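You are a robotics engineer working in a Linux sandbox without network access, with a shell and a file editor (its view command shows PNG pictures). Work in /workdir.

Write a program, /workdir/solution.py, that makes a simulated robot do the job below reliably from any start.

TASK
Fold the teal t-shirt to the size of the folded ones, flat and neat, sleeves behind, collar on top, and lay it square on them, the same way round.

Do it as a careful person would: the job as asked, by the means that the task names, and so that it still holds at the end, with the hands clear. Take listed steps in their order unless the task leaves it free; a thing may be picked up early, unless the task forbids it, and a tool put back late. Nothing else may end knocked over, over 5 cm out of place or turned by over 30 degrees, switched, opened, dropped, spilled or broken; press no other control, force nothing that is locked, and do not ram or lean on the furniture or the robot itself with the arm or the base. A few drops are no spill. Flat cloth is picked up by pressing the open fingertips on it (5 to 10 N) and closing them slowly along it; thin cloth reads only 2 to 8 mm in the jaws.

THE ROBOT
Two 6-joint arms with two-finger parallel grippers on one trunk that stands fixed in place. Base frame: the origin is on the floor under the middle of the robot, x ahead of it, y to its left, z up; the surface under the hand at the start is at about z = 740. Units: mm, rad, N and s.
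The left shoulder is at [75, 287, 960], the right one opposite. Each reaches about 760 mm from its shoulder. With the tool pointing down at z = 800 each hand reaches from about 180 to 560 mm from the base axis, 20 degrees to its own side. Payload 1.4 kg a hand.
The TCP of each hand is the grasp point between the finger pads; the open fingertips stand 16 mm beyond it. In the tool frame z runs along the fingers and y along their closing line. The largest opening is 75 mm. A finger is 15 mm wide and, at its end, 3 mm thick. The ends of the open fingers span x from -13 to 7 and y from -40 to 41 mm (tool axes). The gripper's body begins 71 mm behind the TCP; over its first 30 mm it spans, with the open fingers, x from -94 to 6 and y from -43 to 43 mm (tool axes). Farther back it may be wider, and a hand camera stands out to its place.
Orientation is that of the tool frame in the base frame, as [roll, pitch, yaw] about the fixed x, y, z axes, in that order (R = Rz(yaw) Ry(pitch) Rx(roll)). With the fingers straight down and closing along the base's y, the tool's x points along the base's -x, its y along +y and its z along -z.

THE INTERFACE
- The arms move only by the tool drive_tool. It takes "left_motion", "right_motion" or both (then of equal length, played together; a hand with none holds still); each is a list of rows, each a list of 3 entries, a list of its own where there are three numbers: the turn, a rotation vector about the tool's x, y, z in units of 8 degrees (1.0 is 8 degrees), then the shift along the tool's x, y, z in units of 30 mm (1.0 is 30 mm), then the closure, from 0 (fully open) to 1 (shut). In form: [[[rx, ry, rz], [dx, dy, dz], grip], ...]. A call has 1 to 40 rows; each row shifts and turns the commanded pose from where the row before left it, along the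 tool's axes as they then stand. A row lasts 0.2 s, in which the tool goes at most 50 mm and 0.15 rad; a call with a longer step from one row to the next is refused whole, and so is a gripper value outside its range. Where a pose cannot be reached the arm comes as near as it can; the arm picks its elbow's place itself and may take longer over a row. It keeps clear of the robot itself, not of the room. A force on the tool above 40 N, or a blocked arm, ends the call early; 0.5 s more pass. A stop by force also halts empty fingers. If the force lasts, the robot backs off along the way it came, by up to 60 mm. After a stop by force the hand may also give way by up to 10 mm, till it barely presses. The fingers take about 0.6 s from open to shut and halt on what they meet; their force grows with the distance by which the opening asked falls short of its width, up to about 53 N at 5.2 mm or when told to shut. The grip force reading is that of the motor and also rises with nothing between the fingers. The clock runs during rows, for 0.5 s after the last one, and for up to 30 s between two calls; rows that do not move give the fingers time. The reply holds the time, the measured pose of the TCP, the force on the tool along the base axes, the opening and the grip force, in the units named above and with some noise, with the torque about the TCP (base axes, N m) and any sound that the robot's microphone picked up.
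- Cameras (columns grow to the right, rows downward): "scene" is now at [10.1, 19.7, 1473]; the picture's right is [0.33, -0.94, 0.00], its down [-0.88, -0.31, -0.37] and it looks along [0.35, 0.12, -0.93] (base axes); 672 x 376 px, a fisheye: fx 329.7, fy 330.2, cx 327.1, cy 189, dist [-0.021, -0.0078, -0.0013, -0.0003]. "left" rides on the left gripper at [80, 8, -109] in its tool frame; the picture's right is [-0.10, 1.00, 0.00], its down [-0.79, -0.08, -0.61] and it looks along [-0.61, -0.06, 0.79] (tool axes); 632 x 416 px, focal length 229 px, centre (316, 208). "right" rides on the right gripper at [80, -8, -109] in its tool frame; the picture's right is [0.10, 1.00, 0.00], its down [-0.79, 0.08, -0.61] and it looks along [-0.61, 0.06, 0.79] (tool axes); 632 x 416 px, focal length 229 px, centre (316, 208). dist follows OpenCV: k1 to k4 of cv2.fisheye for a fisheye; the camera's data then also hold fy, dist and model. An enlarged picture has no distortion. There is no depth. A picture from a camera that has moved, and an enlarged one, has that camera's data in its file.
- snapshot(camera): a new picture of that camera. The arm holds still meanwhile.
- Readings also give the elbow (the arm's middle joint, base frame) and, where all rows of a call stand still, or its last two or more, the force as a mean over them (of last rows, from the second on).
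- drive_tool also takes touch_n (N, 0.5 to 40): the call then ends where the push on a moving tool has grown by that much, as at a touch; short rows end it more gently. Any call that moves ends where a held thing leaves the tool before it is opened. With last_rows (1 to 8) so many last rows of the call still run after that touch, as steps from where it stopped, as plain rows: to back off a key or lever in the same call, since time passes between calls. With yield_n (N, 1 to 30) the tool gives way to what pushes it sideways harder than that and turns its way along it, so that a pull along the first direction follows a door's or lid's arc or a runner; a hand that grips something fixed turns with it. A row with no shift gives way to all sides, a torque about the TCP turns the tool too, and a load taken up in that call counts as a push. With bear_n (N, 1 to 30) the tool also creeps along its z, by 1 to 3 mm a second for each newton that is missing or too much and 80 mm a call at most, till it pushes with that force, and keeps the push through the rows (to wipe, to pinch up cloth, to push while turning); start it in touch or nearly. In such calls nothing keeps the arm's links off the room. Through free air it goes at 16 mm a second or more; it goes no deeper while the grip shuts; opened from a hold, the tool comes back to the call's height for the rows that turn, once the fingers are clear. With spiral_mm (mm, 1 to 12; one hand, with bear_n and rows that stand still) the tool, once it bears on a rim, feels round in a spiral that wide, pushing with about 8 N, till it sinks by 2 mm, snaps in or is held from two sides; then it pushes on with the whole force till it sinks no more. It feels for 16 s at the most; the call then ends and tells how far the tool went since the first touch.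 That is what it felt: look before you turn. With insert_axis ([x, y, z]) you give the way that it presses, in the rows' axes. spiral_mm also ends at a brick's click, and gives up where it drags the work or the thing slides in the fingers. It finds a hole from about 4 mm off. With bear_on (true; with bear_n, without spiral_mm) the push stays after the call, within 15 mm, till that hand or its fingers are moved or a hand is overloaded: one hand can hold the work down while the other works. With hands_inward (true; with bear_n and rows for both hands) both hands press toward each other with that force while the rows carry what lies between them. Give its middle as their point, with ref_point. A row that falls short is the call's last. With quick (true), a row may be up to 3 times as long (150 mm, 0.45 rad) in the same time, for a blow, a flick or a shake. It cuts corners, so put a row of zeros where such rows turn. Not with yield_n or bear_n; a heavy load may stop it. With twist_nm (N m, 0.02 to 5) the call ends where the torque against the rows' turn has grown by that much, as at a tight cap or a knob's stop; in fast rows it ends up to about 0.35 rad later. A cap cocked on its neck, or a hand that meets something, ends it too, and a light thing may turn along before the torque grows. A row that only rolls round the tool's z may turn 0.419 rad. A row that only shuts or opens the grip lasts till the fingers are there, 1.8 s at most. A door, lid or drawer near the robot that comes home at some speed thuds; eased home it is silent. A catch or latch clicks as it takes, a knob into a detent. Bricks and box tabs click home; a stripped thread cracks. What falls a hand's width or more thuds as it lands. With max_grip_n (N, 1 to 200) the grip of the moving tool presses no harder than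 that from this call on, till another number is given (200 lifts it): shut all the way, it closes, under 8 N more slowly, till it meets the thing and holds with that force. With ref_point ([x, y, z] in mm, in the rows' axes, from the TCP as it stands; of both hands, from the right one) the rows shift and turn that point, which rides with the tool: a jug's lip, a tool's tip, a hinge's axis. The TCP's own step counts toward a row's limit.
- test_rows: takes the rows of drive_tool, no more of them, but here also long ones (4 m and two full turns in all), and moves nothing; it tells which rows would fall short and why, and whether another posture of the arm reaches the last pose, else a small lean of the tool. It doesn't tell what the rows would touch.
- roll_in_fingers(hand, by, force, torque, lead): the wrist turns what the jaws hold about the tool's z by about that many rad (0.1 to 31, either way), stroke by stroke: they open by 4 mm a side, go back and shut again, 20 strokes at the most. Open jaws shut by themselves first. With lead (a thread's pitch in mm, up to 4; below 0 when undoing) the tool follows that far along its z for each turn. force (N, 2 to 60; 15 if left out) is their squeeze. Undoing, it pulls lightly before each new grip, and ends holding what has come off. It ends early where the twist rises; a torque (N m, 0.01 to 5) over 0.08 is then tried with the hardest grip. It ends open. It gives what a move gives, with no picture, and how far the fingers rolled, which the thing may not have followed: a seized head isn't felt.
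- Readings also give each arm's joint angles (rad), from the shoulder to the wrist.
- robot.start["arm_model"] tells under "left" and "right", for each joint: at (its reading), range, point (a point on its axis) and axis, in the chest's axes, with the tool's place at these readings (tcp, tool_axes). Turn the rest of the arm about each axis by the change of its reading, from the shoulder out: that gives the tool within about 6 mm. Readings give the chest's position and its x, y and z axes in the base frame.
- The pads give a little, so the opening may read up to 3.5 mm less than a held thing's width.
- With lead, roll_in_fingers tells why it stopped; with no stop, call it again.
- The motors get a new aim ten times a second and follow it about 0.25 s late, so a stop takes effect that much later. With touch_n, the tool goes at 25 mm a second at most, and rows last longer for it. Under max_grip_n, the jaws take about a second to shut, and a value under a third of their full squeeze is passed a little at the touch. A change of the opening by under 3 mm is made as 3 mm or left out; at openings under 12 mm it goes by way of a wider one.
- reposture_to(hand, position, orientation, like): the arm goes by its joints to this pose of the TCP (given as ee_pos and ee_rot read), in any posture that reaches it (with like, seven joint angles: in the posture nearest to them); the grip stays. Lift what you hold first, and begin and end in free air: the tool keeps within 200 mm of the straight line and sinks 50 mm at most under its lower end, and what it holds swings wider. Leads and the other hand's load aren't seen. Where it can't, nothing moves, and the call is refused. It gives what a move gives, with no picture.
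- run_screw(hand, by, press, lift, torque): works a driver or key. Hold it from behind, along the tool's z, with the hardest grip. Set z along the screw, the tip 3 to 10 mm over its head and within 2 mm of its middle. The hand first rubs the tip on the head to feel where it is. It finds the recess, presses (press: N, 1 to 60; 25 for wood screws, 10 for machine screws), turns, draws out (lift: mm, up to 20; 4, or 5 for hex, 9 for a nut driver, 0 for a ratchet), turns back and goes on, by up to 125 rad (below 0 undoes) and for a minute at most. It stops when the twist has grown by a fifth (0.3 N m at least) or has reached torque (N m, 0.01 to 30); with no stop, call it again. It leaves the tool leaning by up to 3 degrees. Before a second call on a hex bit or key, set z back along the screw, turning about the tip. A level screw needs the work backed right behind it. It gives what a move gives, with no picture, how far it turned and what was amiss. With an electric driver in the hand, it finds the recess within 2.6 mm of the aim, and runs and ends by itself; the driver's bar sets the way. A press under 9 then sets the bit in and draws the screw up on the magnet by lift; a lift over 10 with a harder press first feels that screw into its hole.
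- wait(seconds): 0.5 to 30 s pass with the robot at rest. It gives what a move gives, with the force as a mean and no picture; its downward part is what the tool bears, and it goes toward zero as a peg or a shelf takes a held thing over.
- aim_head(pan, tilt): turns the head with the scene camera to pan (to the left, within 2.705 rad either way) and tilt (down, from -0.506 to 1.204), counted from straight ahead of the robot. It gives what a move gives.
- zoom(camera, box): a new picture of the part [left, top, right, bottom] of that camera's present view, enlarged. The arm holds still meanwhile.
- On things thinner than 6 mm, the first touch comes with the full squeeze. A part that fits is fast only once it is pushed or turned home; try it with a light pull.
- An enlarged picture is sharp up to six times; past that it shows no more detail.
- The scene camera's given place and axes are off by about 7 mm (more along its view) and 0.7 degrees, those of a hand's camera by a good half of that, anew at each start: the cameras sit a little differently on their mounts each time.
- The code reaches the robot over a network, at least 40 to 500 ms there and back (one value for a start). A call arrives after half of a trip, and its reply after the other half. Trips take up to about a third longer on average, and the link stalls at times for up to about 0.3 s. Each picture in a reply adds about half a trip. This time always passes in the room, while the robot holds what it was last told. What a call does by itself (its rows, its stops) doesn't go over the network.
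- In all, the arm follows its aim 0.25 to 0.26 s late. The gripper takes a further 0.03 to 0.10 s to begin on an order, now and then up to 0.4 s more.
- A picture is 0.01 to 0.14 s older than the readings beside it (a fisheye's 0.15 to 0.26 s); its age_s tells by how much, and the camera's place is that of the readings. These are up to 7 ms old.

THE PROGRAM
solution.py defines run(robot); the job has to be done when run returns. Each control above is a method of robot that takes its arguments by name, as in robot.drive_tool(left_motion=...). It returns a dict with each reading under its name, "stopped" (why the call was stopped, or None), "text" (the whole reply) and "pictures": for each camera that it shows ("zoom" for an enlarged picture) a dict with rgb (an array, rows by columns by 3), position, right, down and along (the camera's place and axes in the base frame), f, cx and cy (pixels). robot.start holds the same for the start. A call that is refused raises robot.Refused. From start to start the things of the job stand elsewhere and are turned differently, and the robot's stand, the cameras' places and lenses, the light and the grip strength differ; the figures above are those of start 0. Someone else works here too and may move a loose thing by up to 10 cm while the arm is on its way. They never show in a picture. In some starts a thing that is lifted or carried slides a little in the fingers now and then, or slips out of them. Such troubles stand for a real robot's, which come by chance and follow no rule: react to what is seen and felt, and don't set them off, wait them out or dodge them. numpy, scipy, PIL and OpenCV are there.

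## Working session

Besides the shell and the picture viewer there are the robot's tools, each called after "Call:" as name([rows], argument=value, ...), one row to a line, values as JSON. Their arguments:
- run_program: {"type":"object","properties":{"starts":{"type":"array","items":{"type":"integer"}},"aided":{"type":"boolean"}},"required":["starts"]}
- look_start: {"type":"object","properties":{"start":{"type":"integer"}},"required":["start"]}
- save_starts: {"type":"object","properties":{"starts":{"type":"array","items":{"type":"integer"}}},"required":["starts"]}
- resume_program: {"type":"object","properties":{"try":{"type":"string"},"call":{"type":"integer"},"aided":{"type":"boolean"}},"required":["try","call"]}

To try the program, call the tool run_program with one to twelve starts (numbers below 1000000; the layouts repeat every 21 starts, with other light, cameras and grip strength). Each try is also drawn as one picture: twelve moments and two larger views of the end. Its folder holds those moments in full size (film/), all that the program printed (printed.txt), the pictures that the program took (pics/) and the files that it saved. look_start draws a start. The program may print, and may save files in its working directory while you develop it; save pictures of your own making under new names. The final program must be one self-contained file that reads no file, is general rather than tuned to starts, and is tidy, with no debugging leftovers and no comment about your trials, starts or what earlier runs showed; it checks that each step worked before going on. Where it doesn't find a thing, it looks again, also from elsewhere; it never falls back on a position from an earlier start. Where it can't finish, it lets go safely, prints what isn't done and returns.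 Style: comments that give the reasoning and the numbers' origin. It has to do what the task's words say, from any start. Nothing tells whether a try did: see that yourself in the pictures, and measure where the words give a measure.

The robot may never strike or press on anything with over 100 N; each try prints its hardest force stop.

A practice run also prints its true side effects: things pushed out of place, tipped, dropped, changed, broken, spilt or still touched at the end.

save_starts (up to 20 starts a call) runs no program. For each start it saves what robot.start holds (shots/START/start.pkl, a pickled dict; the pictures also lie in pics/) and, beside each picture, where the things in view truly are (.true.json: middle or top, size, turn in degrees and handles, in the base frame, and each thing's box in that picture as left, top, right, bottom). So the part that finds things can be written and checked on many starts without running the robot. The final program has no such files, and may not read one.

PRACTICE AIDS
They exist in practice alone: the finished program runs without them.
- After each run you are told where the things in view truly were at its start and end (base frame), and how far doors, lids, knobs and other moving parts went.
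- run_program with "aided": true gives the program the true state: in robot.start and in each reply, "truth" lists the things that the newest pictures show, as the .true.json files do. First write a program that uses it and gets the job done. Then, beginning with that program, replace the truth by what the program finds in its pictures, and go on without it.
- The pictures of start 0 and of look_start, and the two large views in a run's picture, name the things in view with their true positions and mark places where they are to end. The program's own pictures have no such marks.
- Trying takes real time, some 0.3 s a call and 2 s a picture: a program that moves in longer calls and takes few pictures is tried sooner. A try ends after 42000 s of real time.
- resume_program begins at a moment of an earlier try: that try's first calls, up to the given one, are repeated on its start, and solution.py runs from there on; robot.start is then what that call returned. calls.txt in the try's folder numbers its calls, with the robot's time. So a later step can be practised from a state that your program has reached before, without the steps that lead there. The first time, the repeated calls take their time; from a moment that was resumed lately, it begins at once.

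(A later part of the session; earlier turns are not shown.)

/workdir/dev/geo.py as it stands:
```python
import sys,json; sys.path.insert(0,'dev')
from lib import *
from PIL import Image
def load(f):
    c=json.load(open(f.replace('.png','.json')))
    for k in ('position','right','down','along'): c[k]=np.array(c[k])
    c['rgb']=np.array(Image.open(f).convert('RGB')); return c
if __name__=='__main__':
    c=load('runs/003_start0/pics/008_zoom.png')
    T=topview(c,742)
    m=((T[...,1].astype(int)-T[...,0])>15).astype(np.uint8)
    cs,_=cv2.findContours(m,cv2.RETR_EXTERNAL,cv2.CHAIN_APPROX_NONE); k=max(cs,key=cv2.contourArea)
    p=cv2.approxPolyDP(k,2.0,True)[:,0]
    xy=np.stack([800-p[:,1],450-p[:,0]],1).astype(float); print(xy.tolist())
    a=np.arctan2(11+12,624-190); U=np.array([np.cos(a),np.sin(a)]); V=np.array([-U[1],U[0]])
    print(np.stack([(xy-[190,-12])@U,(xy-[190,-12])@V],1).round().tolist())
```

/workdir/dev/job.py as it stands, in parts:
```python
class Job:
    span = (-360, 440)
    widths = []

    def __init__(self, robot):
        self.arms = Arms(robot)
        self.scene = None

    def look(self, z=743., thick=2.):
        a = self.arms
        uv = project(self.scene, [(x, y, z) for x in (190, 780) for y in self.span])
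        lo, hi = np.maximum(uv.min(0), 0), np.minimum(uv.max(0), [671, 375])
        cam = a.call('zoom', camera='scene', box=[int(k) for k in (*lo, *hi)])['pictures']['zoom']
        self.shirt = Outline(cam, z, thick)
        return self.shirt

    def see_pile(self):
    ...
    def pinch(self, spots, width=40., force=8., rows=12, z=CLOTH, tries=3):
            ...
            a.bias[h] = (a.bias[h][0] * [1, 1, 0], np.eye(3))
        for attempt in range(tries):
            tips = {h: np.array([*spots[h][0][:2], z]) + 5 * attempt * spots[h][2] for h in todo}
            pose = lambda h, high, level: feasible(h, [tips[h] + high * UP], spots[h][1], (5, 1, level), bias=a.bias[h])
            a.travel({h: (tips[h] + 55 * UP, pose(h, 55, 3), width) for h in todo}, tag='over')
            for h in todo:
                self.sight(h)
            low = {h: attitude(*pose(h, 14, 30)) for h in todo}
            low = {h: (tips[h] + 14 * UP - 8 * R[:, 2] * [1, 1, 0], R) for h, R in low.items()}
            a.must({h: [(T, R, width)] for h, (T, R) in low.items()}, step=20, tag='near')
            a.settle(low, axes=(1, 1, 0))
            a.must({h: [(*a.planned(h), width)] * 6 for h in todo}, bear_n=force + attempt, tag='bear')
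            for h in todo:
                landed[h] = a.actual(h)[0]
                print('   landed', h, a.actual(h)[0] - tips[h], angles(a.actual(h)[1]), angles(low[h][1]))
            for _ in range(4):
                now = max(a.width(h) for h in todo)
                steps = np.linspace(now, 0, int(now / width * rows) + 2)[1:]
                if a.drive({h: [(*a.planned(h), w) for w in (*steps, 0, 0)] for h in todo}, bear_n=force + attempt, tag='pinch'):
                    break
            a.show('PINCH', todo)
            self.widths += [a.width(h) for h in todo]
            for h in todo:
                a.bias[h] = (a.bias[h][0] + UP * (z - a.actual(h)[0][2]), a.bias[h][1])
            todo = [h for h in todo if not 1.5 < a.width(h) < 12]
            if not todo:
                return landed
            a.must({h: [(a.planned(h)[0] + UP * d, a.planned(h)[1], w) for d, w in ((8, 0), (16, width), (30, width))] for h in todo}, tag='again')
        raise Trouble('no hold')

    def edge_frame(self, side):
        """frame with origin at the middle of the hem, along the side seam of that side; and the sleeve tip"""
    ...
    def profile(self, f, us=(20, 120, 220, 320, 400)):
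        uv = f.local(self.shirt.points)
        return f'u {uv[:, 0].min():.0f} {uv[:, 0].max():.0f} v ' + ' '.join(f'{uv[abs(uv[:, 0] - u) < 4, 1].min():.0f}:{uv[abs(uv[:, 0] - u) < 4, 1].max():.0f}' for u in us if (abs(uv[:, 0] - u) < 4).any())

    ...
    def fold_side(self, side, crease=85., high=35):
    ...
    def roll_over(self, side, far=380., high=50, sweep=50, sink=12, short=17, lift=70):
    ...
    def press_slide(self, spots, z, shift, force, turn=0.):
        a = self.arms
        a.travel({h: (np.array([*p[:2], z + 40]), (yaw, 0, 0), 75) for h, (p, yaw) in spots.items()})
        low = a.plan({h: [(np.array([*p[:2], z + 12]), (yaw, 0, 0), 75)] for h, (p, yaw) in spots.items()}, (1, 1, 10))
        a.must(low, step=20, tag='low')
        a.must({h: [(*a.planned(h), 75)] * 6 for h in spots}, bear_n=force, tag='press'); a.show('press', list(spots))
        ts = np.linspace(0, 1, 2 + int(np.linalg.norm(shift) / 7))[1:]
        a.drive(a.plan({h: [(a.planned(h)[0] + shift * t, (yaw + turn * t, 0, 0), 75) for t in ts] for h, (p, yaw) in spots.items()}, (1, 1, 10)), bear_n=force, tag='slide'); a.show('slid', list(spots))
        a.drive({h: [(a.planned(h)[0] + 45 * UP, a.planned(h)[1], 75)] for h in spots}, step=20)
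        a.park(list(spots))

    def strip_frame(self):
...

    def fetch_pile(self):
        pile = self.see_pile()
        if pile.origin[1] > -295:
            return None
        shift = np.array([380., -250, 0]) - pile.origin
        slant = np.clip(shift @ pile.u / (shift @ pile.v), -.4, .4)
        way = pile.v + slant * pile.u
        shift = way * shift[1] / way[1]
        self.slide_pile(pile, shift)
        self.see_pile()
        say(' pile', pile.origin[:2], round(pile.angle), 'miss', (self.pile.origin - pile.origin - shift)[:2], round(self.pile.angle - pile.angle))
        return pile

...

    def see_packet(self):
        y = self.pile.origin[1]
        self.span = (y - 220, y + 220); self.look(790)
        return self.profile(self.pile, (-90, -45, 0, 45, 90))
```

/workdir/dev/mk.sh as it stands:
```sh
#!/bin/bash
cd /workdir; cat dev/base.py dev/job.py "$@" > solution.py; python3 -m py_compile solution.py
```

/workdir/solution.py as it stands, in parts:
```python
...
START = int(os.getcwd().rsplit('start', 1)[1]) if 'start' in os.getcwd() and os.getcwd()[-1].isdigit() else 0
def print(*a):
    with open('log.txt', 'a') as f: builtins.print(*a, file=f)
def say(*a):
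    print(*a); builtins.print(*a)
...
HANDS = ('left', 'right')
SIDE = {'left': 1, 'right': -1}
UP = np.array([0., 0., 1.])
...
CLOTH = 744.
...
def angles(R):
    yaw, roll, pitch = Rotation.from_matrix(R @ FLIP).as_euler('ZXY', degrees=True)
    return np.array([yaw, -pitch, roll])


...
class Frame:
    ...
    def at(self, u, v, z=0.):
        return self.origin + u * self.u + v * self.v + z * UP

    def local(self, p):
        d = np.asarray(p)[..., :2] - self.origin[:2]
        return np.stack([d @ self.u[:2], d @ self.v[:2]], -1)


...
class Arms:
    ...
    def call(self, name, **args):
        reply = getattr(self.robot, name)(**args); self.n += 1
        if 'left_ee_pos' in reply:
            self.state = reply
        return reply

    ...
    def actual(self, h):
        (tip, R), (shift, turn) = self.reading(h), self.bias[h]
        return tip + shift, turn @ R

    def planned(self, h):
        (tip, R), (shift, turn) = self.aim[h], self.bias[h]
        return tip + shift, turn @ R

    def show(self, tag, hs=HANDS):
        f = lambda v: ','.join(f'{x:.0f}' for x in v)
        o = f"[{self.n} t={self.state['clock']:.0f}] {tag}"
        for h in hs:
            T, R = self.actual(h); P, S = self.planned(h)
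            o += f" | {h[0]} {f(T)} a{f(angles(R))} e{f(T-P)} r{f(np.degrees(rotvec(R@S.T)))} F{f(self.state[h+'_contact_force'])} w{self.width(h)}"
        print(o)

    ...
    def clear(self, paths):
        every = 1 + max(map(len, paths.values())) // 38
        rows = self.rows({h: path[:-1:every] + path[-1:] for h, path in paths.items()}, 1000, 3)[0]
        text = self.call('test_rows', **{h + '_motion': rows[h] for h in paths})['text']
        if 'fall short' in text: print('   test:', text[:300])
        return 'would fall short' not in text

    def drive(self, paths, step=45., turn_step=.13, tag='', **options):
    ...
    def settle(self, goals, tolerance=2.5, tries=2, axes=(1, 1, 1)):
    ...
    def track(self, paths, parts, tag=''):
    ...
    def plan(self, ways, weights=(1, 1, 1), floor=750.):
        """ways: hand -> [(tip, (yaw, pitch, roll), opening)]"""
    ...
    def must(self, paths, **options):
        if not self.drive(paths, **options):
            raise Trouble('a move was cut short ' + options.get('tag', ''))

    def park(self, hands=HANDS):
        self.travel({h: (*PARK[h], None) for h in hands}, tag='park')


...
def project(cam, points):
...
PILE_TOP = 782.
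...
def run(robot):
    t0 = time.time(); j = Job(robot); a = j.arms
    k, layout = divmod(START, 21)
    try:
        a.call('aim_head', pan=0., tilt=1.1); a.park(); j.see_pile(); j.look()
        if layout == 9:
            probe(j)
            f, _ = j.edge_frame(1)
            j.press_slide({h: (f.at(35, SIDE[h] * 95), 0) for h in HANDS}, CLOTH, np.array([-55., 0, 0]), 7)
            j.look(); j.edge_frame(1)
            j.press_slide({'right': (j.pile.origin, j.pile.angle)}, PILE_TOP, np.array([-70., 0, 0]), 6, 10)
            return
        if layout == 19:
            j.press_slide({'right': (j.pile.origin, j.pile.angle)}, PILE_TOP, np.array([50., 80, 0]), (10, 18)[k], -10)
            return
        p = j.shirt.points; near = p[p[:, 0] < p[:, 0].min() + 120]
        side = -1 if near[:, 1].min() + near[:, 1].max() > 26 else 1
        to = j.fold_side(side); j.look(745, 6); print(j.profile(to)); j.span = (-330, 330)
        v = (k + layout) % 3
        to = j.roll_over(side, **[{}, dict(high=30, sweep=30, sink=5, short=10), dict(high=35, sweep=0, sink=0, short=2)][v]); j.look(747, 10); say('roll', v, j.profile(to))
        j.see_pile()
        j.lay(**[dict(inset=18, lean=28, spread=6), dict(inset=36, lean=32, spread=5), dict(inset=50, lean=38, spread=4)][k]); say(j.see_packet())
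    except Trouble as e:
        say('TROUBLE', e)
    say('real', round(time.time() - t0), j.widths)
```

```bash
cd /workdir && cp dev/job.py dev/job_019.py && python3 - <<'E'
import re
s=open('dev/job.py').read()
s=s.replace("""            a.must({h: [(*a.planned(h), width)] * 6 for h in todo}, bear_n=force + attempt, tag='bear')
""","""            down = dict(insert_axis=np.mean([-R[2] for _, R in low.values()], 0).tolist()) if self.axis else {}
            try:
                a.must({h: [(*a.planned(h), width)] * 6 for h in todo}, bear_n=force + attempt, tag='bear', **down)
            except a.robot.Refused as e:
                say('refused', str(e)[:200]); self.axis = False; down = {}
                a.must({h: [(*a.planned(h), width)] * 6 for h in todo}, bear_n=force + attempt, tag='bear', **down)
""")
s=s.replace("""bear_n=force + attempt, tag='pinch'):""","""bear_n=force + attempt, tag='pinch', **down):""")
s=s.replace("""low = {h: (tips[h] + 14 * UP - 8 * R[:, 2] * [1, 1, 0], R) for h, R in low.items()}""","""low = {h: (tips[h] + 14 * UP - (0 if self.axis else 8) * R[:, 2] * [1, 1, 0], R) for h, R in low.items()}""")
s=s.replace("""    widths = []
""","""    widths = []
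    axis = True
""")
s=s.replace("""            a.show('PINCH', todo)
""","""            a.show('PINCH', todo); print('   crept', *[a.actual(h)[0] - landed[h] for h in todo])
""")
# new lay
i=s.index('    def fetch_pile'); k=s.index('    def see_packet')
s=s[:i]+'''    def shift_pile(self, goal, tries=3):
        for _ in range(tries):
            pile = self.see_pile()
            shift, turn = goal.origin - pile.origin, goal.angle - pile.angle
            far = np.linalg.norm(shift)
            if far < 18 and abs(turn) < 4:
                return
            print('  shift', shift, round(turn))
            self.press_slide({'right': (pile.origin, pile.angle)}, PILE_TOP, shift * (1 + 10 / max(far, 20)), 7, turn * 1.15)
        self.see_pile()

    def lay(self, top_len=238., inset=22., over=15., spread=4., width=50., tilt=35., end_u=-88., end_z=24., sweep=0., lean=28., hang=28.):
        a, pile = self.arms, self.pile
        f, length, wide = self.strip_frame()
        waist = length - top_len
        p = f.local(self.shirt.points); row = p[abs(p[:, 0] - waist) < 8, 1]
        edge = {'left': row.max(), 'right': row.min()}
        print('  strip', f.origin, round(f.angle, 1), round(length), round(wide), self.profile(f))
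        landed = self.pinch({h: (f.at(waist, edge[h] - SIDE[h] * inset), (f.angle - SIDE[h] * 90, lean, 0), -SIDE[h] * f.v) for h in HANDS}, z=CLOTH + 3, width=width, rows=14)
        p0 = {h: a.planned(h)[0] for h in HANDS}; half = np.linalg.norm(p0['left'] - p0['right']) / 2
        spread += np.linalg.norm(landed['left'] - landed['right']) / 2 - half
        mid = (p0['left'] + p0['right']) / 2
        offset = f.local(mid)[1] - (edge['left'] + edge['right']) / 2
        def paths(steps):
            return a.plan({h: [(Frame(c, angle).at(0, SIDE[h] * (half + spread * min(1, 3 * k)), c[2]), (angle - SIDE[h] * 90, lean + (hang - lean) * min(1, 2 * k), SIDE[h] * tilt * k), 0) for c, angle, k in steps] for h in HANDS}, weights=(1, 1, .1))
        top = PILE_TOP + top_len - width / 2 + 15
        up = [(mid + UP * (top - mid[2]) * t, f.angle, t) for t in np.linspace(0, 1, 18)[1:]]
        far, near = pile.at(114 + over, offset, top), pile.at(end_u, offset, PILE_TOP + end_z)
        c0 = up[-1][0]
        steps = [(c0 + (far - c0) * t, f.angle + (pile.angle - f.angle) * t, 1) for t in np.linspace(0, 1, 20)[1:]]
        low = far - 20 * UP
        down = [(low + (near - low) * [t + .25 * t * (1 - t), t + .25 * t * (1 - t), t - .25 * t * (1 - t)], pile.angle, 1) for t in np.linspace(0, 1, 22)]
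        up, carry, down = paths(up), paths(steps), paths(down)
        a.clear({h: up[h] + carry[h] + down[h] for h in HANDS})
        a.track(up, 1, 'up')
        a.track(carry, 2, 'carry'); a.show('far')
        uv = project(self.scene, [far + d for d in ((0, -170, 40), (0, 170, 40), (-60, -170, -260), (-60, 170, -260))])
        a.call('zoom', camera='scene', box=[int(k) for k in (*np.maximum(uv.min(0), 0), *np.minimum(uv.max(0), [671, 375]))])
        a.track(down, 2, 'down'); a.settle({h: down[h][-1][:2] for h in HANDS}, tries=1, tolerance=5); a.show('laid')
        print('   goal', *[down[h][-1][0] for h in HANDS])
        away = {}
        for h in HANDS:
            tip, R = a.planned(h)
            away[h] = [(tip, angles(R), w) for w in (10, 20, 28)]
            if sweep:
                away[h] += [(tip - sweep * t * pile.u + SIDE[h] * 10 * t * pile.v, angles(R), 28) for t in (.3, .6, 1)]
                tip = away[h][-1][0]
            away[h] += [(tip + t * (SIDE[h] * 35 * pile.v + 30 * UP), angles(R), 28) for t in (.25, .5, .75, 1)]
            away[h].append((away[h][-1][0] + 40 * UP, angles(R), 28))
        a.drive(a.plan(away, weights=(1, 1, .1)), tag='open')
        a.park()

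'''+s[k:]
s=s.replace("ts = np.linspace(0, 1, 2 + int(np.linalg.norm(shift) / 7))[1:]","ts = np.linspace(0, 1, 2 + int(max(np.linalg.norm(shift) / 9, abs(turn) / 2)))[1:]")
open('dev/job.py','w').write(s)
E
cat > dev/x4.py <<'E'


def run(robot):
    t0 = time.time(); j = Job(robot); a = j.arms
    k, layout = divmod(START, 21)
    try:
        a.call('aim_head', pan=0., tilt=1.1); a.park(); j.see_pile(); j.look()
        f, _ = j.edge_frame(1)
        if f.origin[0] > 255:
            j.press_slide({h: (f.at(35, SIDE[h] * 95), 0) for h in HANDS}, CLOTH, np.array([232. - f.origin[0], 0, 0]), 7)
            j.look()
        p = j.shirt.points; near = p[p[:, 0] < p[:, 0].min() + 120]
        side = -1 if near[:, 1].min() + near[:, 1].max() > 26 else 1
        to = j.fold_side(side); j.look(745, 6); print(j.profile(to)); j.span = (-330, 330)
        to = j.roll_over(side); j.look(747, 10); say('roll', side, j.profile(to))
        home = j.see_pile()
        goal = Frame((375, j.shirt.points[:, 1].min() - 125), 0)
        j.shift_pile(goal, 2)
        v = k % 4
        j.lay(**[dict(inset=46, lean=42, hang=42), dict(inset=24, lean=22, hang=45), dict(inset=36, lean=32, hang=45), dict(inset=26, lean=28, hang=28)][v]); say(v, j.see_packet())
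        shift = home.origin - j.pile.origin
        j.press_slide({'right': (j.pile.origin, j.pile.angle)}, PILE_TOP + 15, shift * (1 + 10 / max(np.linalg.norm(shift), 20)), 7, (home.angle - j.pile.angle) * 1.15)
        j.pile = home; say(j.see_packet())
    except Trouble as e:
        say('TROUBLE', e)
    say('real', round(time.time() - t0), j.widths)
E
sh dev/mk.sh dev/x4.py; python3 -c "import ast;ast.parse(open('solution.py').read())"; python3 -c "
for l,k in [(0,4),(8,0),(13,4),(3,1),(11,5),(14,1),(7,2),(19,2),(1,2),(2,3),(10,3),(12,3)]: print(l+21*k,end=',')"
```

```text
84,8,97,24,116,35,49,61,43,65,73,75,
```

Call:
run_program(starts=[84,8,97,24,116,35,49,61,43,65,73,75])

```text
start 84: the program ran to its end; ended at 190 s after 84 calls; force stops 0; side effects: none; picture: runs/020_start84/film.png
truly, at the start (base frame, mm): teal t-shirt middle [421.0, 0.0, 742.0], its own corners (two of the hem, then the upper outer ends) [[199.0, -178.0, 742.0], [181.0, 154.0, 742.0], [523.0, 258.0, 743.0], [549.0, -246.0, 743.0]], the middle of its top edge [624.0, 11.0, 742.0], 100% lying open; folded white t-shirt middle [336.0, -409.0, 771.0], turned -73.0 degrees; folded yellow t-shirt middle [346.0, -398.0, 750.0], turned -75.0 degrees
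truly, at the end (base frame, mm): teal t-shirt middle [318.0, -416.0, 792.0], its own corners (two of the hem, then the upper outer ends) [[359.0, -332.0, 784.0], [360.0, -464.0, 787.0], [374.0, -396.0, 796.0], [412.0, -360.0, 783.0]], the middle of its top edge [452.0, -378.0, 774.0], 35% lying open; folded white t-shirt middle [331.0, -398.0, 771.0], turned -72.0 degrees; folded yellow t-shirt middle [340.0, -388.0, 750.0], turned -75.0 degrees
roll 1 u -4 431 v -85:97 -81:99 -83:99 -84:96 -80:92
0 u -128 122 v -105:79 -112:80 -110:88 -106:106 -106:96
u -131 124 v -100:93 -104:95 -101:102 -95:129 -91:117
real 2296 [4.3, 3.0, 4.1, 3.2, 6.2, 6.2]

start 8: the program ran to its end; ended at 218 s after 91 calls; force stops 0; side effects: none; picture: runs/020_start8/film.png
truly, at the start (base frame, mm): teal t-shirt middle [521.0, 51.0, 742.0], its own corners (two of the hem, then the upper outer ends) [[299.0, -128.0, 742.0], [281.0, 205.0, 742.0], [623.0, 309.0, 743.0], [649.0, -195.0, 743.0]], the middle of its top edge [724.0, 61.0, 742.0], 100% lying open; folded white t-shirt middle [478.0, -333.0, 771.0], turned -72.0 degrees; folded yellow t-shirt middle [487.0, -322.0, 750.0], turned -75.0 degrees
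truly, at the end (base frame, mm): teal t-shirt middle [474.0, -352.0, 792.0], its own corners (two of the hem, then the upper outer ends) [[514.0, -296.0, 790.0], [538.0, -334.0, 787.0], [521.0, -297.0, 790.0], [566.0, -325.0, 783.0]], the middle of its top edge [599.0, -325.0, 777.0], 32% lying open; folded white t-shirt middle [477.0, -337.0, 771.0], turned -72.0 degrees; folded yellow t-shirt middle [486.0, -327.0, 750.0], turned -75.0 degrees
roll -1 u -11 434 v -85:89 -89:81 -91:86 -89:92 -89:97
0 u -115 135 v -115:72 -107:79 -114:87 -113:84 -113:103
u -121 124 v -126:74 -121:81 -119:87 -113:80 -108:100
real 2439 [3.1, 2.1, 3.4, 3.1, 6.3, 6.1]

start 97: the program ran to its end; ended at 205 s after 93 calls; force stops 0; side effects: none; picture: runs/020_start97/film.png
truly, at the start (base frame, mm): teal t-shirt middle [421.0, 100.0, 742.0], its own corners (two of the hem, then the upper outer ends) [[199.0, -78.0, 742.0], [181.0, 255.0, 742.0], [523.0, 359.0, 743.0], [549.0, -146.0, 743.0]], the middle of its top edge [624.0, 111.0, 742.0], 100% lying open; folded white t-shirt middle [276.0, -231.0, 771.0], turned -88.0 degrees; folded yellow t-shirt middle [286.0, -227.0, 750.0], turned -91.0 degrees
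truly, at the end (base frame, mm): teal t-shirt middle [305.0, -249.0, 795.0], its own corners (two of the hem, then the upper outer ends) [[371.0, -187.0, 807.0], [394.0, -268.0, 792.0], [357.0, -204.0, 791.0], [378.0, -246.0, 792.0]], the middle of its top edge [415.0, -265.0, 789.0], 28% lying open; folded white t-shirt middle [316.0, -238.0, 771.0], turned -84.0 degrees; folded yellow t-shirt middle [327.0, -229.0, 750.0], turned -87.0 degrees
roll -1 u -14 420 v -89:98 -89:88 -92:84 -92:87 -90:79
0 u -117 127 v -99:81 -110:88 -115:93 -108:90 -93:77
u -80 144 v -117:70 -123:80 -123:83 -115:83
real 2339 [2.6, 4.0, 3.0, 4.0, 6.3, 5.3]

start 24: the program ran to its end; ended at 187 s after 84 calls; force stops 0; side effects: none; picture: runs/020_start24/film.png
truly, at the start (base frame, mm): teal t-shirt middle [448.0, -11.0, 742.0], its own corners (two of the hem, then the upper outer ends) [[225.0, -189.0, 742.0], [208.0, 144.0, 742.0], [550.0, 247.0, 743.0], [576.0, -257.0, 743.0]], the middle of its top edge [651.0, 0.0, 742.0], 100% lying open; folded white t-shirt middle [410.0, -454.0, 771.0], turned -76.0 degrees; folded yellow t-shirt middle [420.0, -441.0, 750.0], turned -79.0 degrees
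truly, at the end (base frame, mm): teal t-shirt middle [404.0, -439.0, 794.0], its own corners (two of the hem, then the upper outer ends) [[482.0, -374.0, 787.0], [467.0, -445.0, 798.0], [455.0, -403.0, 800.0], [482.0, -419.0, 783.0]], the middle of its top edge [523.0, -437.0, 772.0], 29% lying open; folded white t-shirt middle [395.0, -430.0, 771.0], turned -74.0 degrees; folded yellow t-shirt middle [405.0, -418.0, 750.0], turned -77.0 degrees
roll 1 u -14 433 v -100:94 -83:98 -80:102 -81:105 -79:109
1 u -101 121 v -95:48 -99:80 -101:83 -105:91 -111:103
u -111 114 v -79:89 -76:100 -70:101 -64:114 -59:129
real 2101 [3.1, 2.1, 4.0, 2.5, 4.0, 5.5]

start 116: the program ran to its end; ended at 226 s after 91 calls; force stops 0; side effects: none; picture: runs/020_start116/film.png
truly, at the start (base frame, mm): teal t-shirt middle [451.0, 48.0, 742.0], its own corners (two of the hem, then the upper outer ends) [[217.0, -115.0, 742.0], [222.0, 218.0, 742.0], [569.0, 299.0, 743.0], [562.0, -206.0, 743.0]], the middle of its top edge [654.0, 45.0, 742.0], 100% lying open; folded white t-shirt middle [337.0, -369.0, 771.0], turned -98.0 degrees; folded yellow t-shirt middle [347.0, -373.0, 750.0], turned -101.0 degrees
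truly, at the end (base frame, mm): teal t-shirt middle [330.0, -379.0, 794.0], its own corners (two of the hem, then the upper outer ends) [[446.0, -319.0, 791.0], [391.0, -408.0, 785.0], [389.0, -373.0, 789.0], [394.0, -411.0, 793.0]], the middle of its top edge [441.0, -396.0, 783.0], 29% lying open; folded white t-shirt middle [333.0, -366.0, 771.0], turned -99.0 degrees; folded yellow t-shirt middle [342.0, -371.0, 750.0], turned -102.0 degrees
roll -1 u -13 433 v -92:83 -96:82 -101:78 -98:82 -96:81
1 u -109 135 v -100:59 -110:84 -117:81 -117:85 -96:87
u -115 129 v -102:68 -113:86 -116:78 -112:83 -92:85
real 2433 [3.0, 3.4, 3.6, 3.2, 7.0, 6.1]

start 35: the program ran to its end; ended at 217 s after 89 calls; force stops 0; side effects: none; picture: runs/020_start35/film.png
truly, at the start (base frame, mm): teal t-shirt middle [412.0, 53.0, 742.0], its own corners (two of the hem, then the upper outer ends) [[183.0, -117.0, 742.0], [178.0, 216.0, 742.0], [523.0, 307.0, 743.0], [530.0, -198.0, 743.0]], the middle of its top edge [615.0, 56.0, 742.0], 100% lying open; folded white t-shirt middle [304.0, -371.0, 771.0], turned -102.0 degrees; folded yellow t-shirt middle [314.0, -373.0, 750.0], turned -105.0 degrees
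truly, at the end (base frame, mm): teal t-shirt middle [303.0, -332.0, 795.0], its own corners (two of the hem, then the upper outer ends) [[380.0, -294.0, 790.0], [379.0, -351.0, 783.0], [327.0, -336.0, 787.0], [379.0, -367.0, 809.0]], the middle of its top edge [414.0, -385.0, 803.0], 29% lying open; folded white t-shirt middle [320.0, -335.0, 771.0], turned -99.0 degrees; folded yellow t-shirt middle [329.0, -339.0, 750.0], turned -102.0 degrees
roll -1 u -11 416 v -94:93 -94:83 -94:82 -92:87 -91:86
1 u -114 120 v -74:96 -83:101 -82:105 -83:111 -83:110
u -109 122 v -49:131 -57:142 -60:145 -62:148 -59:126
real 2272 [2.4, 3.9, 3.3, 2.7, 6.0, 6.6]

start 49: the program ran to its end; ended at 220 s after 90 calls; force stops 0; side effects: none; picture: runs/020_start49/film.png
truly, at the start (base frame, mm): teal t-shirt middle [527.0, 133.0, 742.0], its own corners (two of the hem, then the upper outer ends) [[305.0, -46.0, 742.0], [287.0, 287.0, 742.0], [628.0, 391.0, 743.0], [655.0, -113.0, 743.0]], the middle of its top edge [730.0, 143.0, 742.0], 100% lying open; folded white t-shirt middle [458.0, -290.0, 771.0], turned -103.0 degrees; folded yellow t-shirt middle [468.0, -291.0, 750.0], turned -105.0 degrees
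truly, at the end (base frame, mm): teal t-shirt middle [432.0, -292.0, 795.0], its own corners (two of the hem, then the upper outer ends) [[512.0, -227.0, 803.0], [509.0, -321.0, 784.0], [496.0, -268.0, 788.0], [490.0, -321.0, 806.0]], the middle of its top edge [547.0, -267.0, 783.0], 30% lying open; folded white t-shirt middle [440.0, -289.0, 771.0], turned -86.0 degrees; folded yellow t-shirt middle [452.0, -282.0, 750.0], turned -88.0 degrees
roll -1 u -6 447 v -86:105 -88:102 -90:96 -92:87 -92:84
2 u -116 122 v -103:82 -104:86 -101:91 -98:99 -98:101
u -138 110 v -124:67 -119:82 -109:102 -92:117 -79:29
real 2282 [2.4, 2.0, 3.7, 3.1, 5.1, 5.8]

start 61: the program ran to its end; ended at 224 s after 84 calls; force stops 0; side effects: none; picture: runs/020_start61/film.png
truly, at the start (base frame, mm): teal t-shirt middle [416.0, -50.0, 742.0], its own corners (two of the hem, then the upper outer ends) [[199.0, -235.0, 742.0], [172.0, 97.0, 742.0], [510.0, 210.0, 743.0], [551.0, -293.0, 743.0]], the middle of its top edge [618.0, -34.0, 742.0], 100% lying open; folded white t-shirt middle [324.0, -491.0, 771.0], turned -79.0 degrees; folded yellow t-shirt middle [335.0, -479.0, 750.0], turned -82.0 degrees
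truly, at the end (base frame, mm): teal t-shirt middle [307.0, -504.0, 792.0], its own corners (two of the hem, then the upper outer ends) [[366.0, -425.0, 785.0], [370.0, -538.0, 790.0], [375.0, -491.0, 789.0], [396.0, -470.0, 783.0]], the middle of its top edge [438.0, -503.0, 783.0], 34% lying open; folded white t-shirt middle [318.0, -483.0, 771.0], turned -78.0 degrees; folded yellow t-shirt middle [329.0, -471.0, 750.0], turned -81.0 degrees
roll 1 u -11 436 v -106:103 -91:106 -96:106 -98:102 -93:101
2 u -123 131 v -114:86 -120:84 -121:89 -115:99 -114:106
u -130 123 v -114:96 -114:94 -107:102 -97:108 -89:114
real 2414 [2.2, 2.9, 2.9, 3.3, 5.9, 6.4]

start 43: the program ran to its end; ended at 205 s after 89 calls; force stops 0; side effects: none; picture: runs/020_start43/film.png
truly, at the start (base frame, mm): teal t-shirt middle [421.0, 50.0, 742.0], its own corners (two of the hem, then the upper outer ends) [[199.0, -128.0, 742.0], [181.0, 204.0, 742.0], [523.0, 308.0, 743.0], [549.0, -196.0, 743.0]], the middle of its top edge [624.0, 61.0, 742.0], 100% lying open; folded white t-shirt middle [288.0, -291.0, 771.0], turned -93.0 degrees; folded yellow t-shirt middle [298.0, -290.0, 750.0], turned -95.0 degrees
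truly, at the end (base frame, mm): teal t-shirt middle [301.0, -282.0, 794.0], its own corners (two of the hem, then the upper outer ends) [[398.0, -254.0, 797.0], [354.0, -309.0, 795.0], [369.0, -263.0, 792.0], [370.0, -305.0, 798.0]], the middle of its top edge [412.0, -304.0, 783.0], 30% lying open; folded white t-shirt middle [315.0, -274.0, 771.0], turned -96.0 degrees; folded yellow t-shirt middle [323.0, -278.0, 750.0], turned -98.0 degrees
roll -1 u -18 423 v -91:93 -93:91 -94:93 -92:98 -93:99
2 u -114 123 v -91:93 -98:89 -104:91 -107:99 -109:106
u -100 144 v -64:61 -79:111 -92:106 -97:105 -99:108
real 2327 [2.0, 3.1, 3.5, 3.5, 6.2, 5.5]

start 65: the program ran to its end; ended at 202 s after 84 calls; force stops 0; side effects: none; picture: runs/020_start65/film.png
truly, at the start (base frame, mm): teal t-shirt middle [421.0, 0.0, 742.0], its own corners (two of the hem, then the upper outer ends) [[199.0, -178.0, 742.0], [181.0, 155.0, 742.0], [523.0, 259.0, 743.0], [549.0, -246.0, 743.0]], the middle of its top edge [624.0, 11.0, 742.0], 100% lying open; folded white t-shirt middle [340.0, -376.0, 771.0], turned -108.0 degrees; folded yellow t-shirt middle [350.0, -374.0, 750.0], turned -111.0 degrees
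truly, at the end (base frame, mm): teal t-shirt middle [333.0, -362.0, 789.0], its own corners (two of the hem, then the upper outer ends) [[433.0, -256.0, 762.0], [385.0, -443.0, 790.0], [392.0, -425.0, 788.0], [447.0, -359.0, 784.0]], the middle of its top edge [443.0, -432.0, 780.0], 37% lying open; folded white t-shirt middle [346.0, -349.0, 771.0], turned -105.0 degrees; folded yellow t-shirt middle [356.0, -348.0, 750.0], turned -108.0 degrees
roll 1 u -13 429 v -93:97 -86:99 -85:98 -85:96 -89:95
3 u -119 135 v -113:92 -120:107 -124:119 -122:120 -102:108
u -123 132 v -90:120 -95:138 -93:154 -89:132 -72:139
real 2256 [3.4, 3.4, 3.4, 3.4, 4.8, 5.5]

start 73: the program ran to its end; ended at 224 s after 89 calls; force stops 0; side effects: none; picture: runs/020_start73/film.png
truly, at the start (base frame, mm): teal t-shirt middle [506.0, 126.0, 742.0], its own corners (two of the hem, then the upper outer ends) [[300.0, -71.0, 742.0], [253.0, 258.0, 742.0], [584.0, 392.0, 743.0], [655.0, -108.0, 743.0]], the middle of its top edge [707.0, 155.0, 742.0], 100% lying open; folded white t-shirt middle [467.0, -352.0, 771.0], turned -88.0 degrees; folded yellow t-shirt middle [477.0, -348.0, 750.0], turned -91.0 degrees
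truly, at the end (base frame, mm): teal t-shirt middle [428.0, -339.0, 790.0], its own corners (two of the hem, then the upper outer ends) [[447.0, -192.0, 742.0], [543.0, -378.0, 788.0], [472.0, -330.0, 786.0], [487.0, -318.0, 791.0]], the middle of its top edge [553.0, -357.0, 783.0], 34% lying open; folded white t-shirt middle [452.0, -341.0, 771.0], turned -88.0 degrees; folded yellow t-shirt middle [463.0, -337.0, 750.0], turned -90.0 degrees
roll -1 u -13 430 v -77:109 -87:102 -96:91 -102:85 -103:72
3 u -142 111 v -81:119 -108:136 -109:110 -103:102 -87:93
u -157 99 v -106:144 -105:170 -97:112 -87:110 -64:61
real 2370 [2.7, 1.6, 3.9, 3.9, 5.5, 7.0]

start 75: the program ran to its end; ended at 179 s after 83 calls; force stops 0; side effects: none; picture: runs/020_start75/film.png
truly, at the start (base frame, mm): teal t-shirt middle [421.0, 50.0, 742.0], its own corners (two of the hem, then the upper outer ends) [[199.0, -128.0, 742.0], [181.0, 204.0, 742.0], [523.0, 308.0, 743.0], [549.0, -196.0, 743.0]], the middle of its top edge [624.0, 61.0, 742.0], 100% lying open; folded white t-shirt middle [409.0, -367.0, 771.0], turned -81.0 degrees; folded yellow t-shirt middle [420.0, -356.0, 750.0], turned -84.0 degrees
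truly, at the end (base frame, mm): teal t-shirt middle [376.0, -334.0, 790.0], its own corners (two of the hem, then the upper outer ends) [[434.0, -235.0, 785.0], [467.0, -409.0, 793.0], [437.0, -332.0, 789.0], [452.0, -303.0, 783.0]], the middle of its top edge [497.0, -305.0, 783.0], 34% lying open; folded white t-shirt middle [394.0, -344.0, 771.0], turned -78.0 degrees; folded yellow t-shirt middle [404.0, -332.0, 750.0], turned -81.0 degrees
roll -1 u -16 436 v -93:111 -96:106 -96:98 -93:93 -89:90
3 u -126 121 v -101:103 -102:113 -101:122 -106:135 -96:116
u -139 111 v -85:137 -85:148 -84:156 -85:164 -57:122
real 2034 [3.0, 4.3, 5.0, 3.3, 7.3, 5.9]
```

```bash
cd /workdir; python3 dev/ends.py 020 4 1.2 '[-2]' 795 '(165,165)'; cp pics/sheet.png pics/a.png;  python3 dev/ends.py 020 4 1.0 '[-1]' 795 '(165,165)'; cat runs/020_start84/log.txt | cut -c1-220
```

```text
(1185, 1580, 3)
(987, 1316, 3)
  pile [ 342.2 -406.8    0. ] 17.5 [215.  174.6]
  frame [206.  -16.4   0. ] 3.5 tip [323.5 256.3] top 433.0
  frame [206.  -16.4   0. ] 3.5 tip [323.5 256.3] top 433.0
   reg d[-9.6  3.9 -5. ] r[ 2.2 -4.4  2.4] miss 0.22 n155 sd[4.  1.1 2.7][0.4 0.4 0.4]
   landed right [-3.7 -2.3 -3.2] [ 3.5 -0.6 -0.6] [ 3.5 -0.   0. ]
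[10 t=25] PINCH | r 228,138,740 a3,-2,-1 e0,0,0 r0,0,0 F-1,-5,10 w4.3
   crept [-2.6 -3.5 -0.7]
   reg d[ 8.8 -6.4  1.5] r[-2.3 -1.7 -0.2] miss 0.16 n173 sd[1.5 1.  1.7][0.5 0.9 0.4]
   landed left [-0.3 -0.7 -0.9] [3.2 0.1 0. ] [ 3.5 -0.   0. ]
[17 t=44] PINCH | l 505,240,742 a4,-0,-1 e0,0,0 r0,0,0 F2,-2,10 w3.0
   crept [-1.3 -2.6 -0.6]
   test: left hand would fall short: row 20, 21, 22, 24 (row 20: the arm would meet the other arm; short by 9.0 mm and 0.017 rad; another posture of the arm reaches the last pose)
  lean 35 0
[21 t=47] drag | l 510,240,800 a3,0,0 e2,3,-8 r1,-1,-0 F-3,0,0 w3.0 | r 235,145,782 a4,-2,33 e2,6,-9 r2,-1,0 F2,2,-2 w4.1
[23 t=52] fold | l 527,-2,777 a5,14,-10 e5,5,-10 r2,-1,-0 F-3,1,-0 w3.0 | r 237,45,775 a3,-3,32 e4,6,-13 r1,-1,-1 F-1,-0,-2 w4.1
   goal [522.1  -2.  779. ] [237.6  45.6 779. ]
u -14 424 v -148:88 -148:86 -148:87 -236:88 -95:88
  frame [192.   20.4   0. ] 3.5 tip [ 331.7 -252.9] top 437.0
  crease 69.40444602234535 69.87762780277306
   reg d[-1.5  3.   0.5] r[ 2.3 -4.3  2.4] miss 0.14 n135 sd[5.4 1.7 2.9][0.8 0.4 0.5]
   landed right [-2.7 -1.5 -0. ] [ 3.1 -1.  -0. ] [ 3.5 -0.   0. ]
[33 t=80] PINCH | r 228,77,747 a3,-2,-1 e0,0,0 r0,0,0 F0,-4,9 w4.1
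   crept [-2.9 -5.6  0.7]
   reg d[ 5.9 -0.5  5.7] r[-1.8 -1.  -0.2] miss 0.14 n160 sd[4.4 0.7 3.9][0.7 1.9 0.8]
   landed left [-0.8  2.3  3. ] [ 2.9 16.   0.7] [ 3.3 16.4 -0.3]
[39 t=93] PINCH | l 571,103,749 a3,17,-0 e0,0,0 r0,0,0 F3,-3,12 w3.2
   crept [ 4.4 -5.1 -0. ]
  lean 35 -10
[42 t=97] drag | l 589,242,813 a0,15,-1 e-2,3,-8 r1,0,1 F-2,-0,-2 w3.2 | r 253,237,814 a-0,-10,35 e4,7,2 r2,-2,0 F-3,-5,1 w3.8
[44 t=102] fold | l 589,-38,788 a4,28,-20 e-6,10,-18 r3,1,-0 F-2,0,-1 w3.2 | r 256,-34,791 a1,-9,36 e2,6,-10 r1,-1,-1 F-0,0,-2 w3.8
   goal [589.4 -40.2 794. ] [252.2 -36.1 794. ]
roll 1 u -4 431 v -85:97 -81:99 -83:99 -84:96 -80:92
  pile [ 342.  -406.3    0. ] 17.5 [215.1 174.3]
  pile [ 341.4 -406.7    0. ] 17.8 [214.4 173.9]
  shift [ 33.6 210.7   0. ] -18
[52 t=116] press | r 338,-403,778 a17,0,1 e0,0,0 r0,0,0 F0,0,9 w74.8
[53 t=121] slid | r 366,-190,779 a-0,-1,-2 e0,0,0 r0,0,0 F-2,-4,8 w74.8
  pile [ 368. -188.    0.] -1.5 [214. 172.]
  strip [209.   23.7   0. ] -0.3 432 183 u -3 432 v -95:88 -89:91 -91:92 -91:89 -87:86
   reg d[ 9.7  2.3 15.7] r[ 0.6 -1.6 -2.3] miss 0.46 n165 sd[7.3 2.3 1.7][0.7 0.7 1.5]
   reg d[26.1  4.7 11.4] r[-0.5 -3.7  0.6] miss 0.42 n162 sd[8.5 3.7 3.1][1.  0.7 1.8]
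   landed left [ 1.1 -4.3 11.1] [-90.1  43.2   0.1] [-90.3  42.    0. ]
   landed right [-5.5 -0.   6.6] [89.9 42.   0.8] [89.7 42.   0. ]
[64 t=142] pinch | l 407,59,760 a-91,45,1 e3,-6,2 r-2,-1,-1 F1,0,3 w9.5 | r 398,-21,755 a90,42,0 e1,1,1 r0,-0,-0 F-1,-1,6 w10.5
    ! stopped in row 12 (left hand): the held thing left the tool; the commanded pose is now the measured one
[65 t=143] pinch | l 409,57,760 a-91,46,1 e1,-2,1 r-1,-0,-0 F0,-0,1 w11.9 | r 399,-21,755 a90,42,1 e0,0,0 r-0,0,-0 F0,-0,4 w6.5
    ! stopped in row 1 (left hand): the held thing left the tool; the commanded pose is now the measured one
[66 t=150] PINCH | l 411,50,758 a-92,48,1 e0,0,0 r0,0,0 F-2,1,10 w6.2 | r 399,-21,754 a89,42,0 e0,0,0 r0,0,0 F-0,-2,10 w6.2
   crept [  6.8 -14.5  -0.2] [1.8 0.8 0.3]
   track up [ -1.3  -7.4 -10.7] [-1.3  2.  -5.5]
   track carry [-1.1 -2.1 -3.1] [-0.9  0.8 -0.9]
   track carry [ 3.4 -3.4 -3.5] [ 1.9  1.  -1. ]
[70 t=159] far | l 501,-156,1006 a-92,41,35 e2,-10,-13 r1,0,-0 F-4,2,-1 w5.1 | r 497,-247,1009 a88,42,-34 e0,3,-5 r0,1,-1 F-2,2,-2 w5.9
   track down [-4.8 -0.7 -6.8] [-6.1  1.5 -1.8]
   track down [ 5.9 -0.2  5.6] [6.9 2.1 5.5]
[74 t=166] laid | l 280,-147,806 a-92,41,30 e2,-6,-8 r0,0,0 F0,-3,1 w5.1 | r 278,-241,807 a90,42,-20 e2,7,1 r2,-0,1 F1,1,-1 w5.9
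   goal [ 281.  -147.1  806. ] [ 278.5 -242.3  806. ]
0 u -128 122 v -105:79 -112:80 -110:88 -106:106 -106:96
[80 t=180] press | r 365,-189,793 a-1,-0,-0 e0,0,0 r0,0,0 F1,-1,8 w74.8
[81 t=186] slid | r 335,-406,792 a19,1,2 e0,0,0 r0,0,0 F-2,6,10 w74.5
u -131 124 v -100:93 -104:95 -101:102 -95:129 -91:117
real 2296 [4.3, 3.0, 4.1, 3.2, 6.2, 6.2]
```

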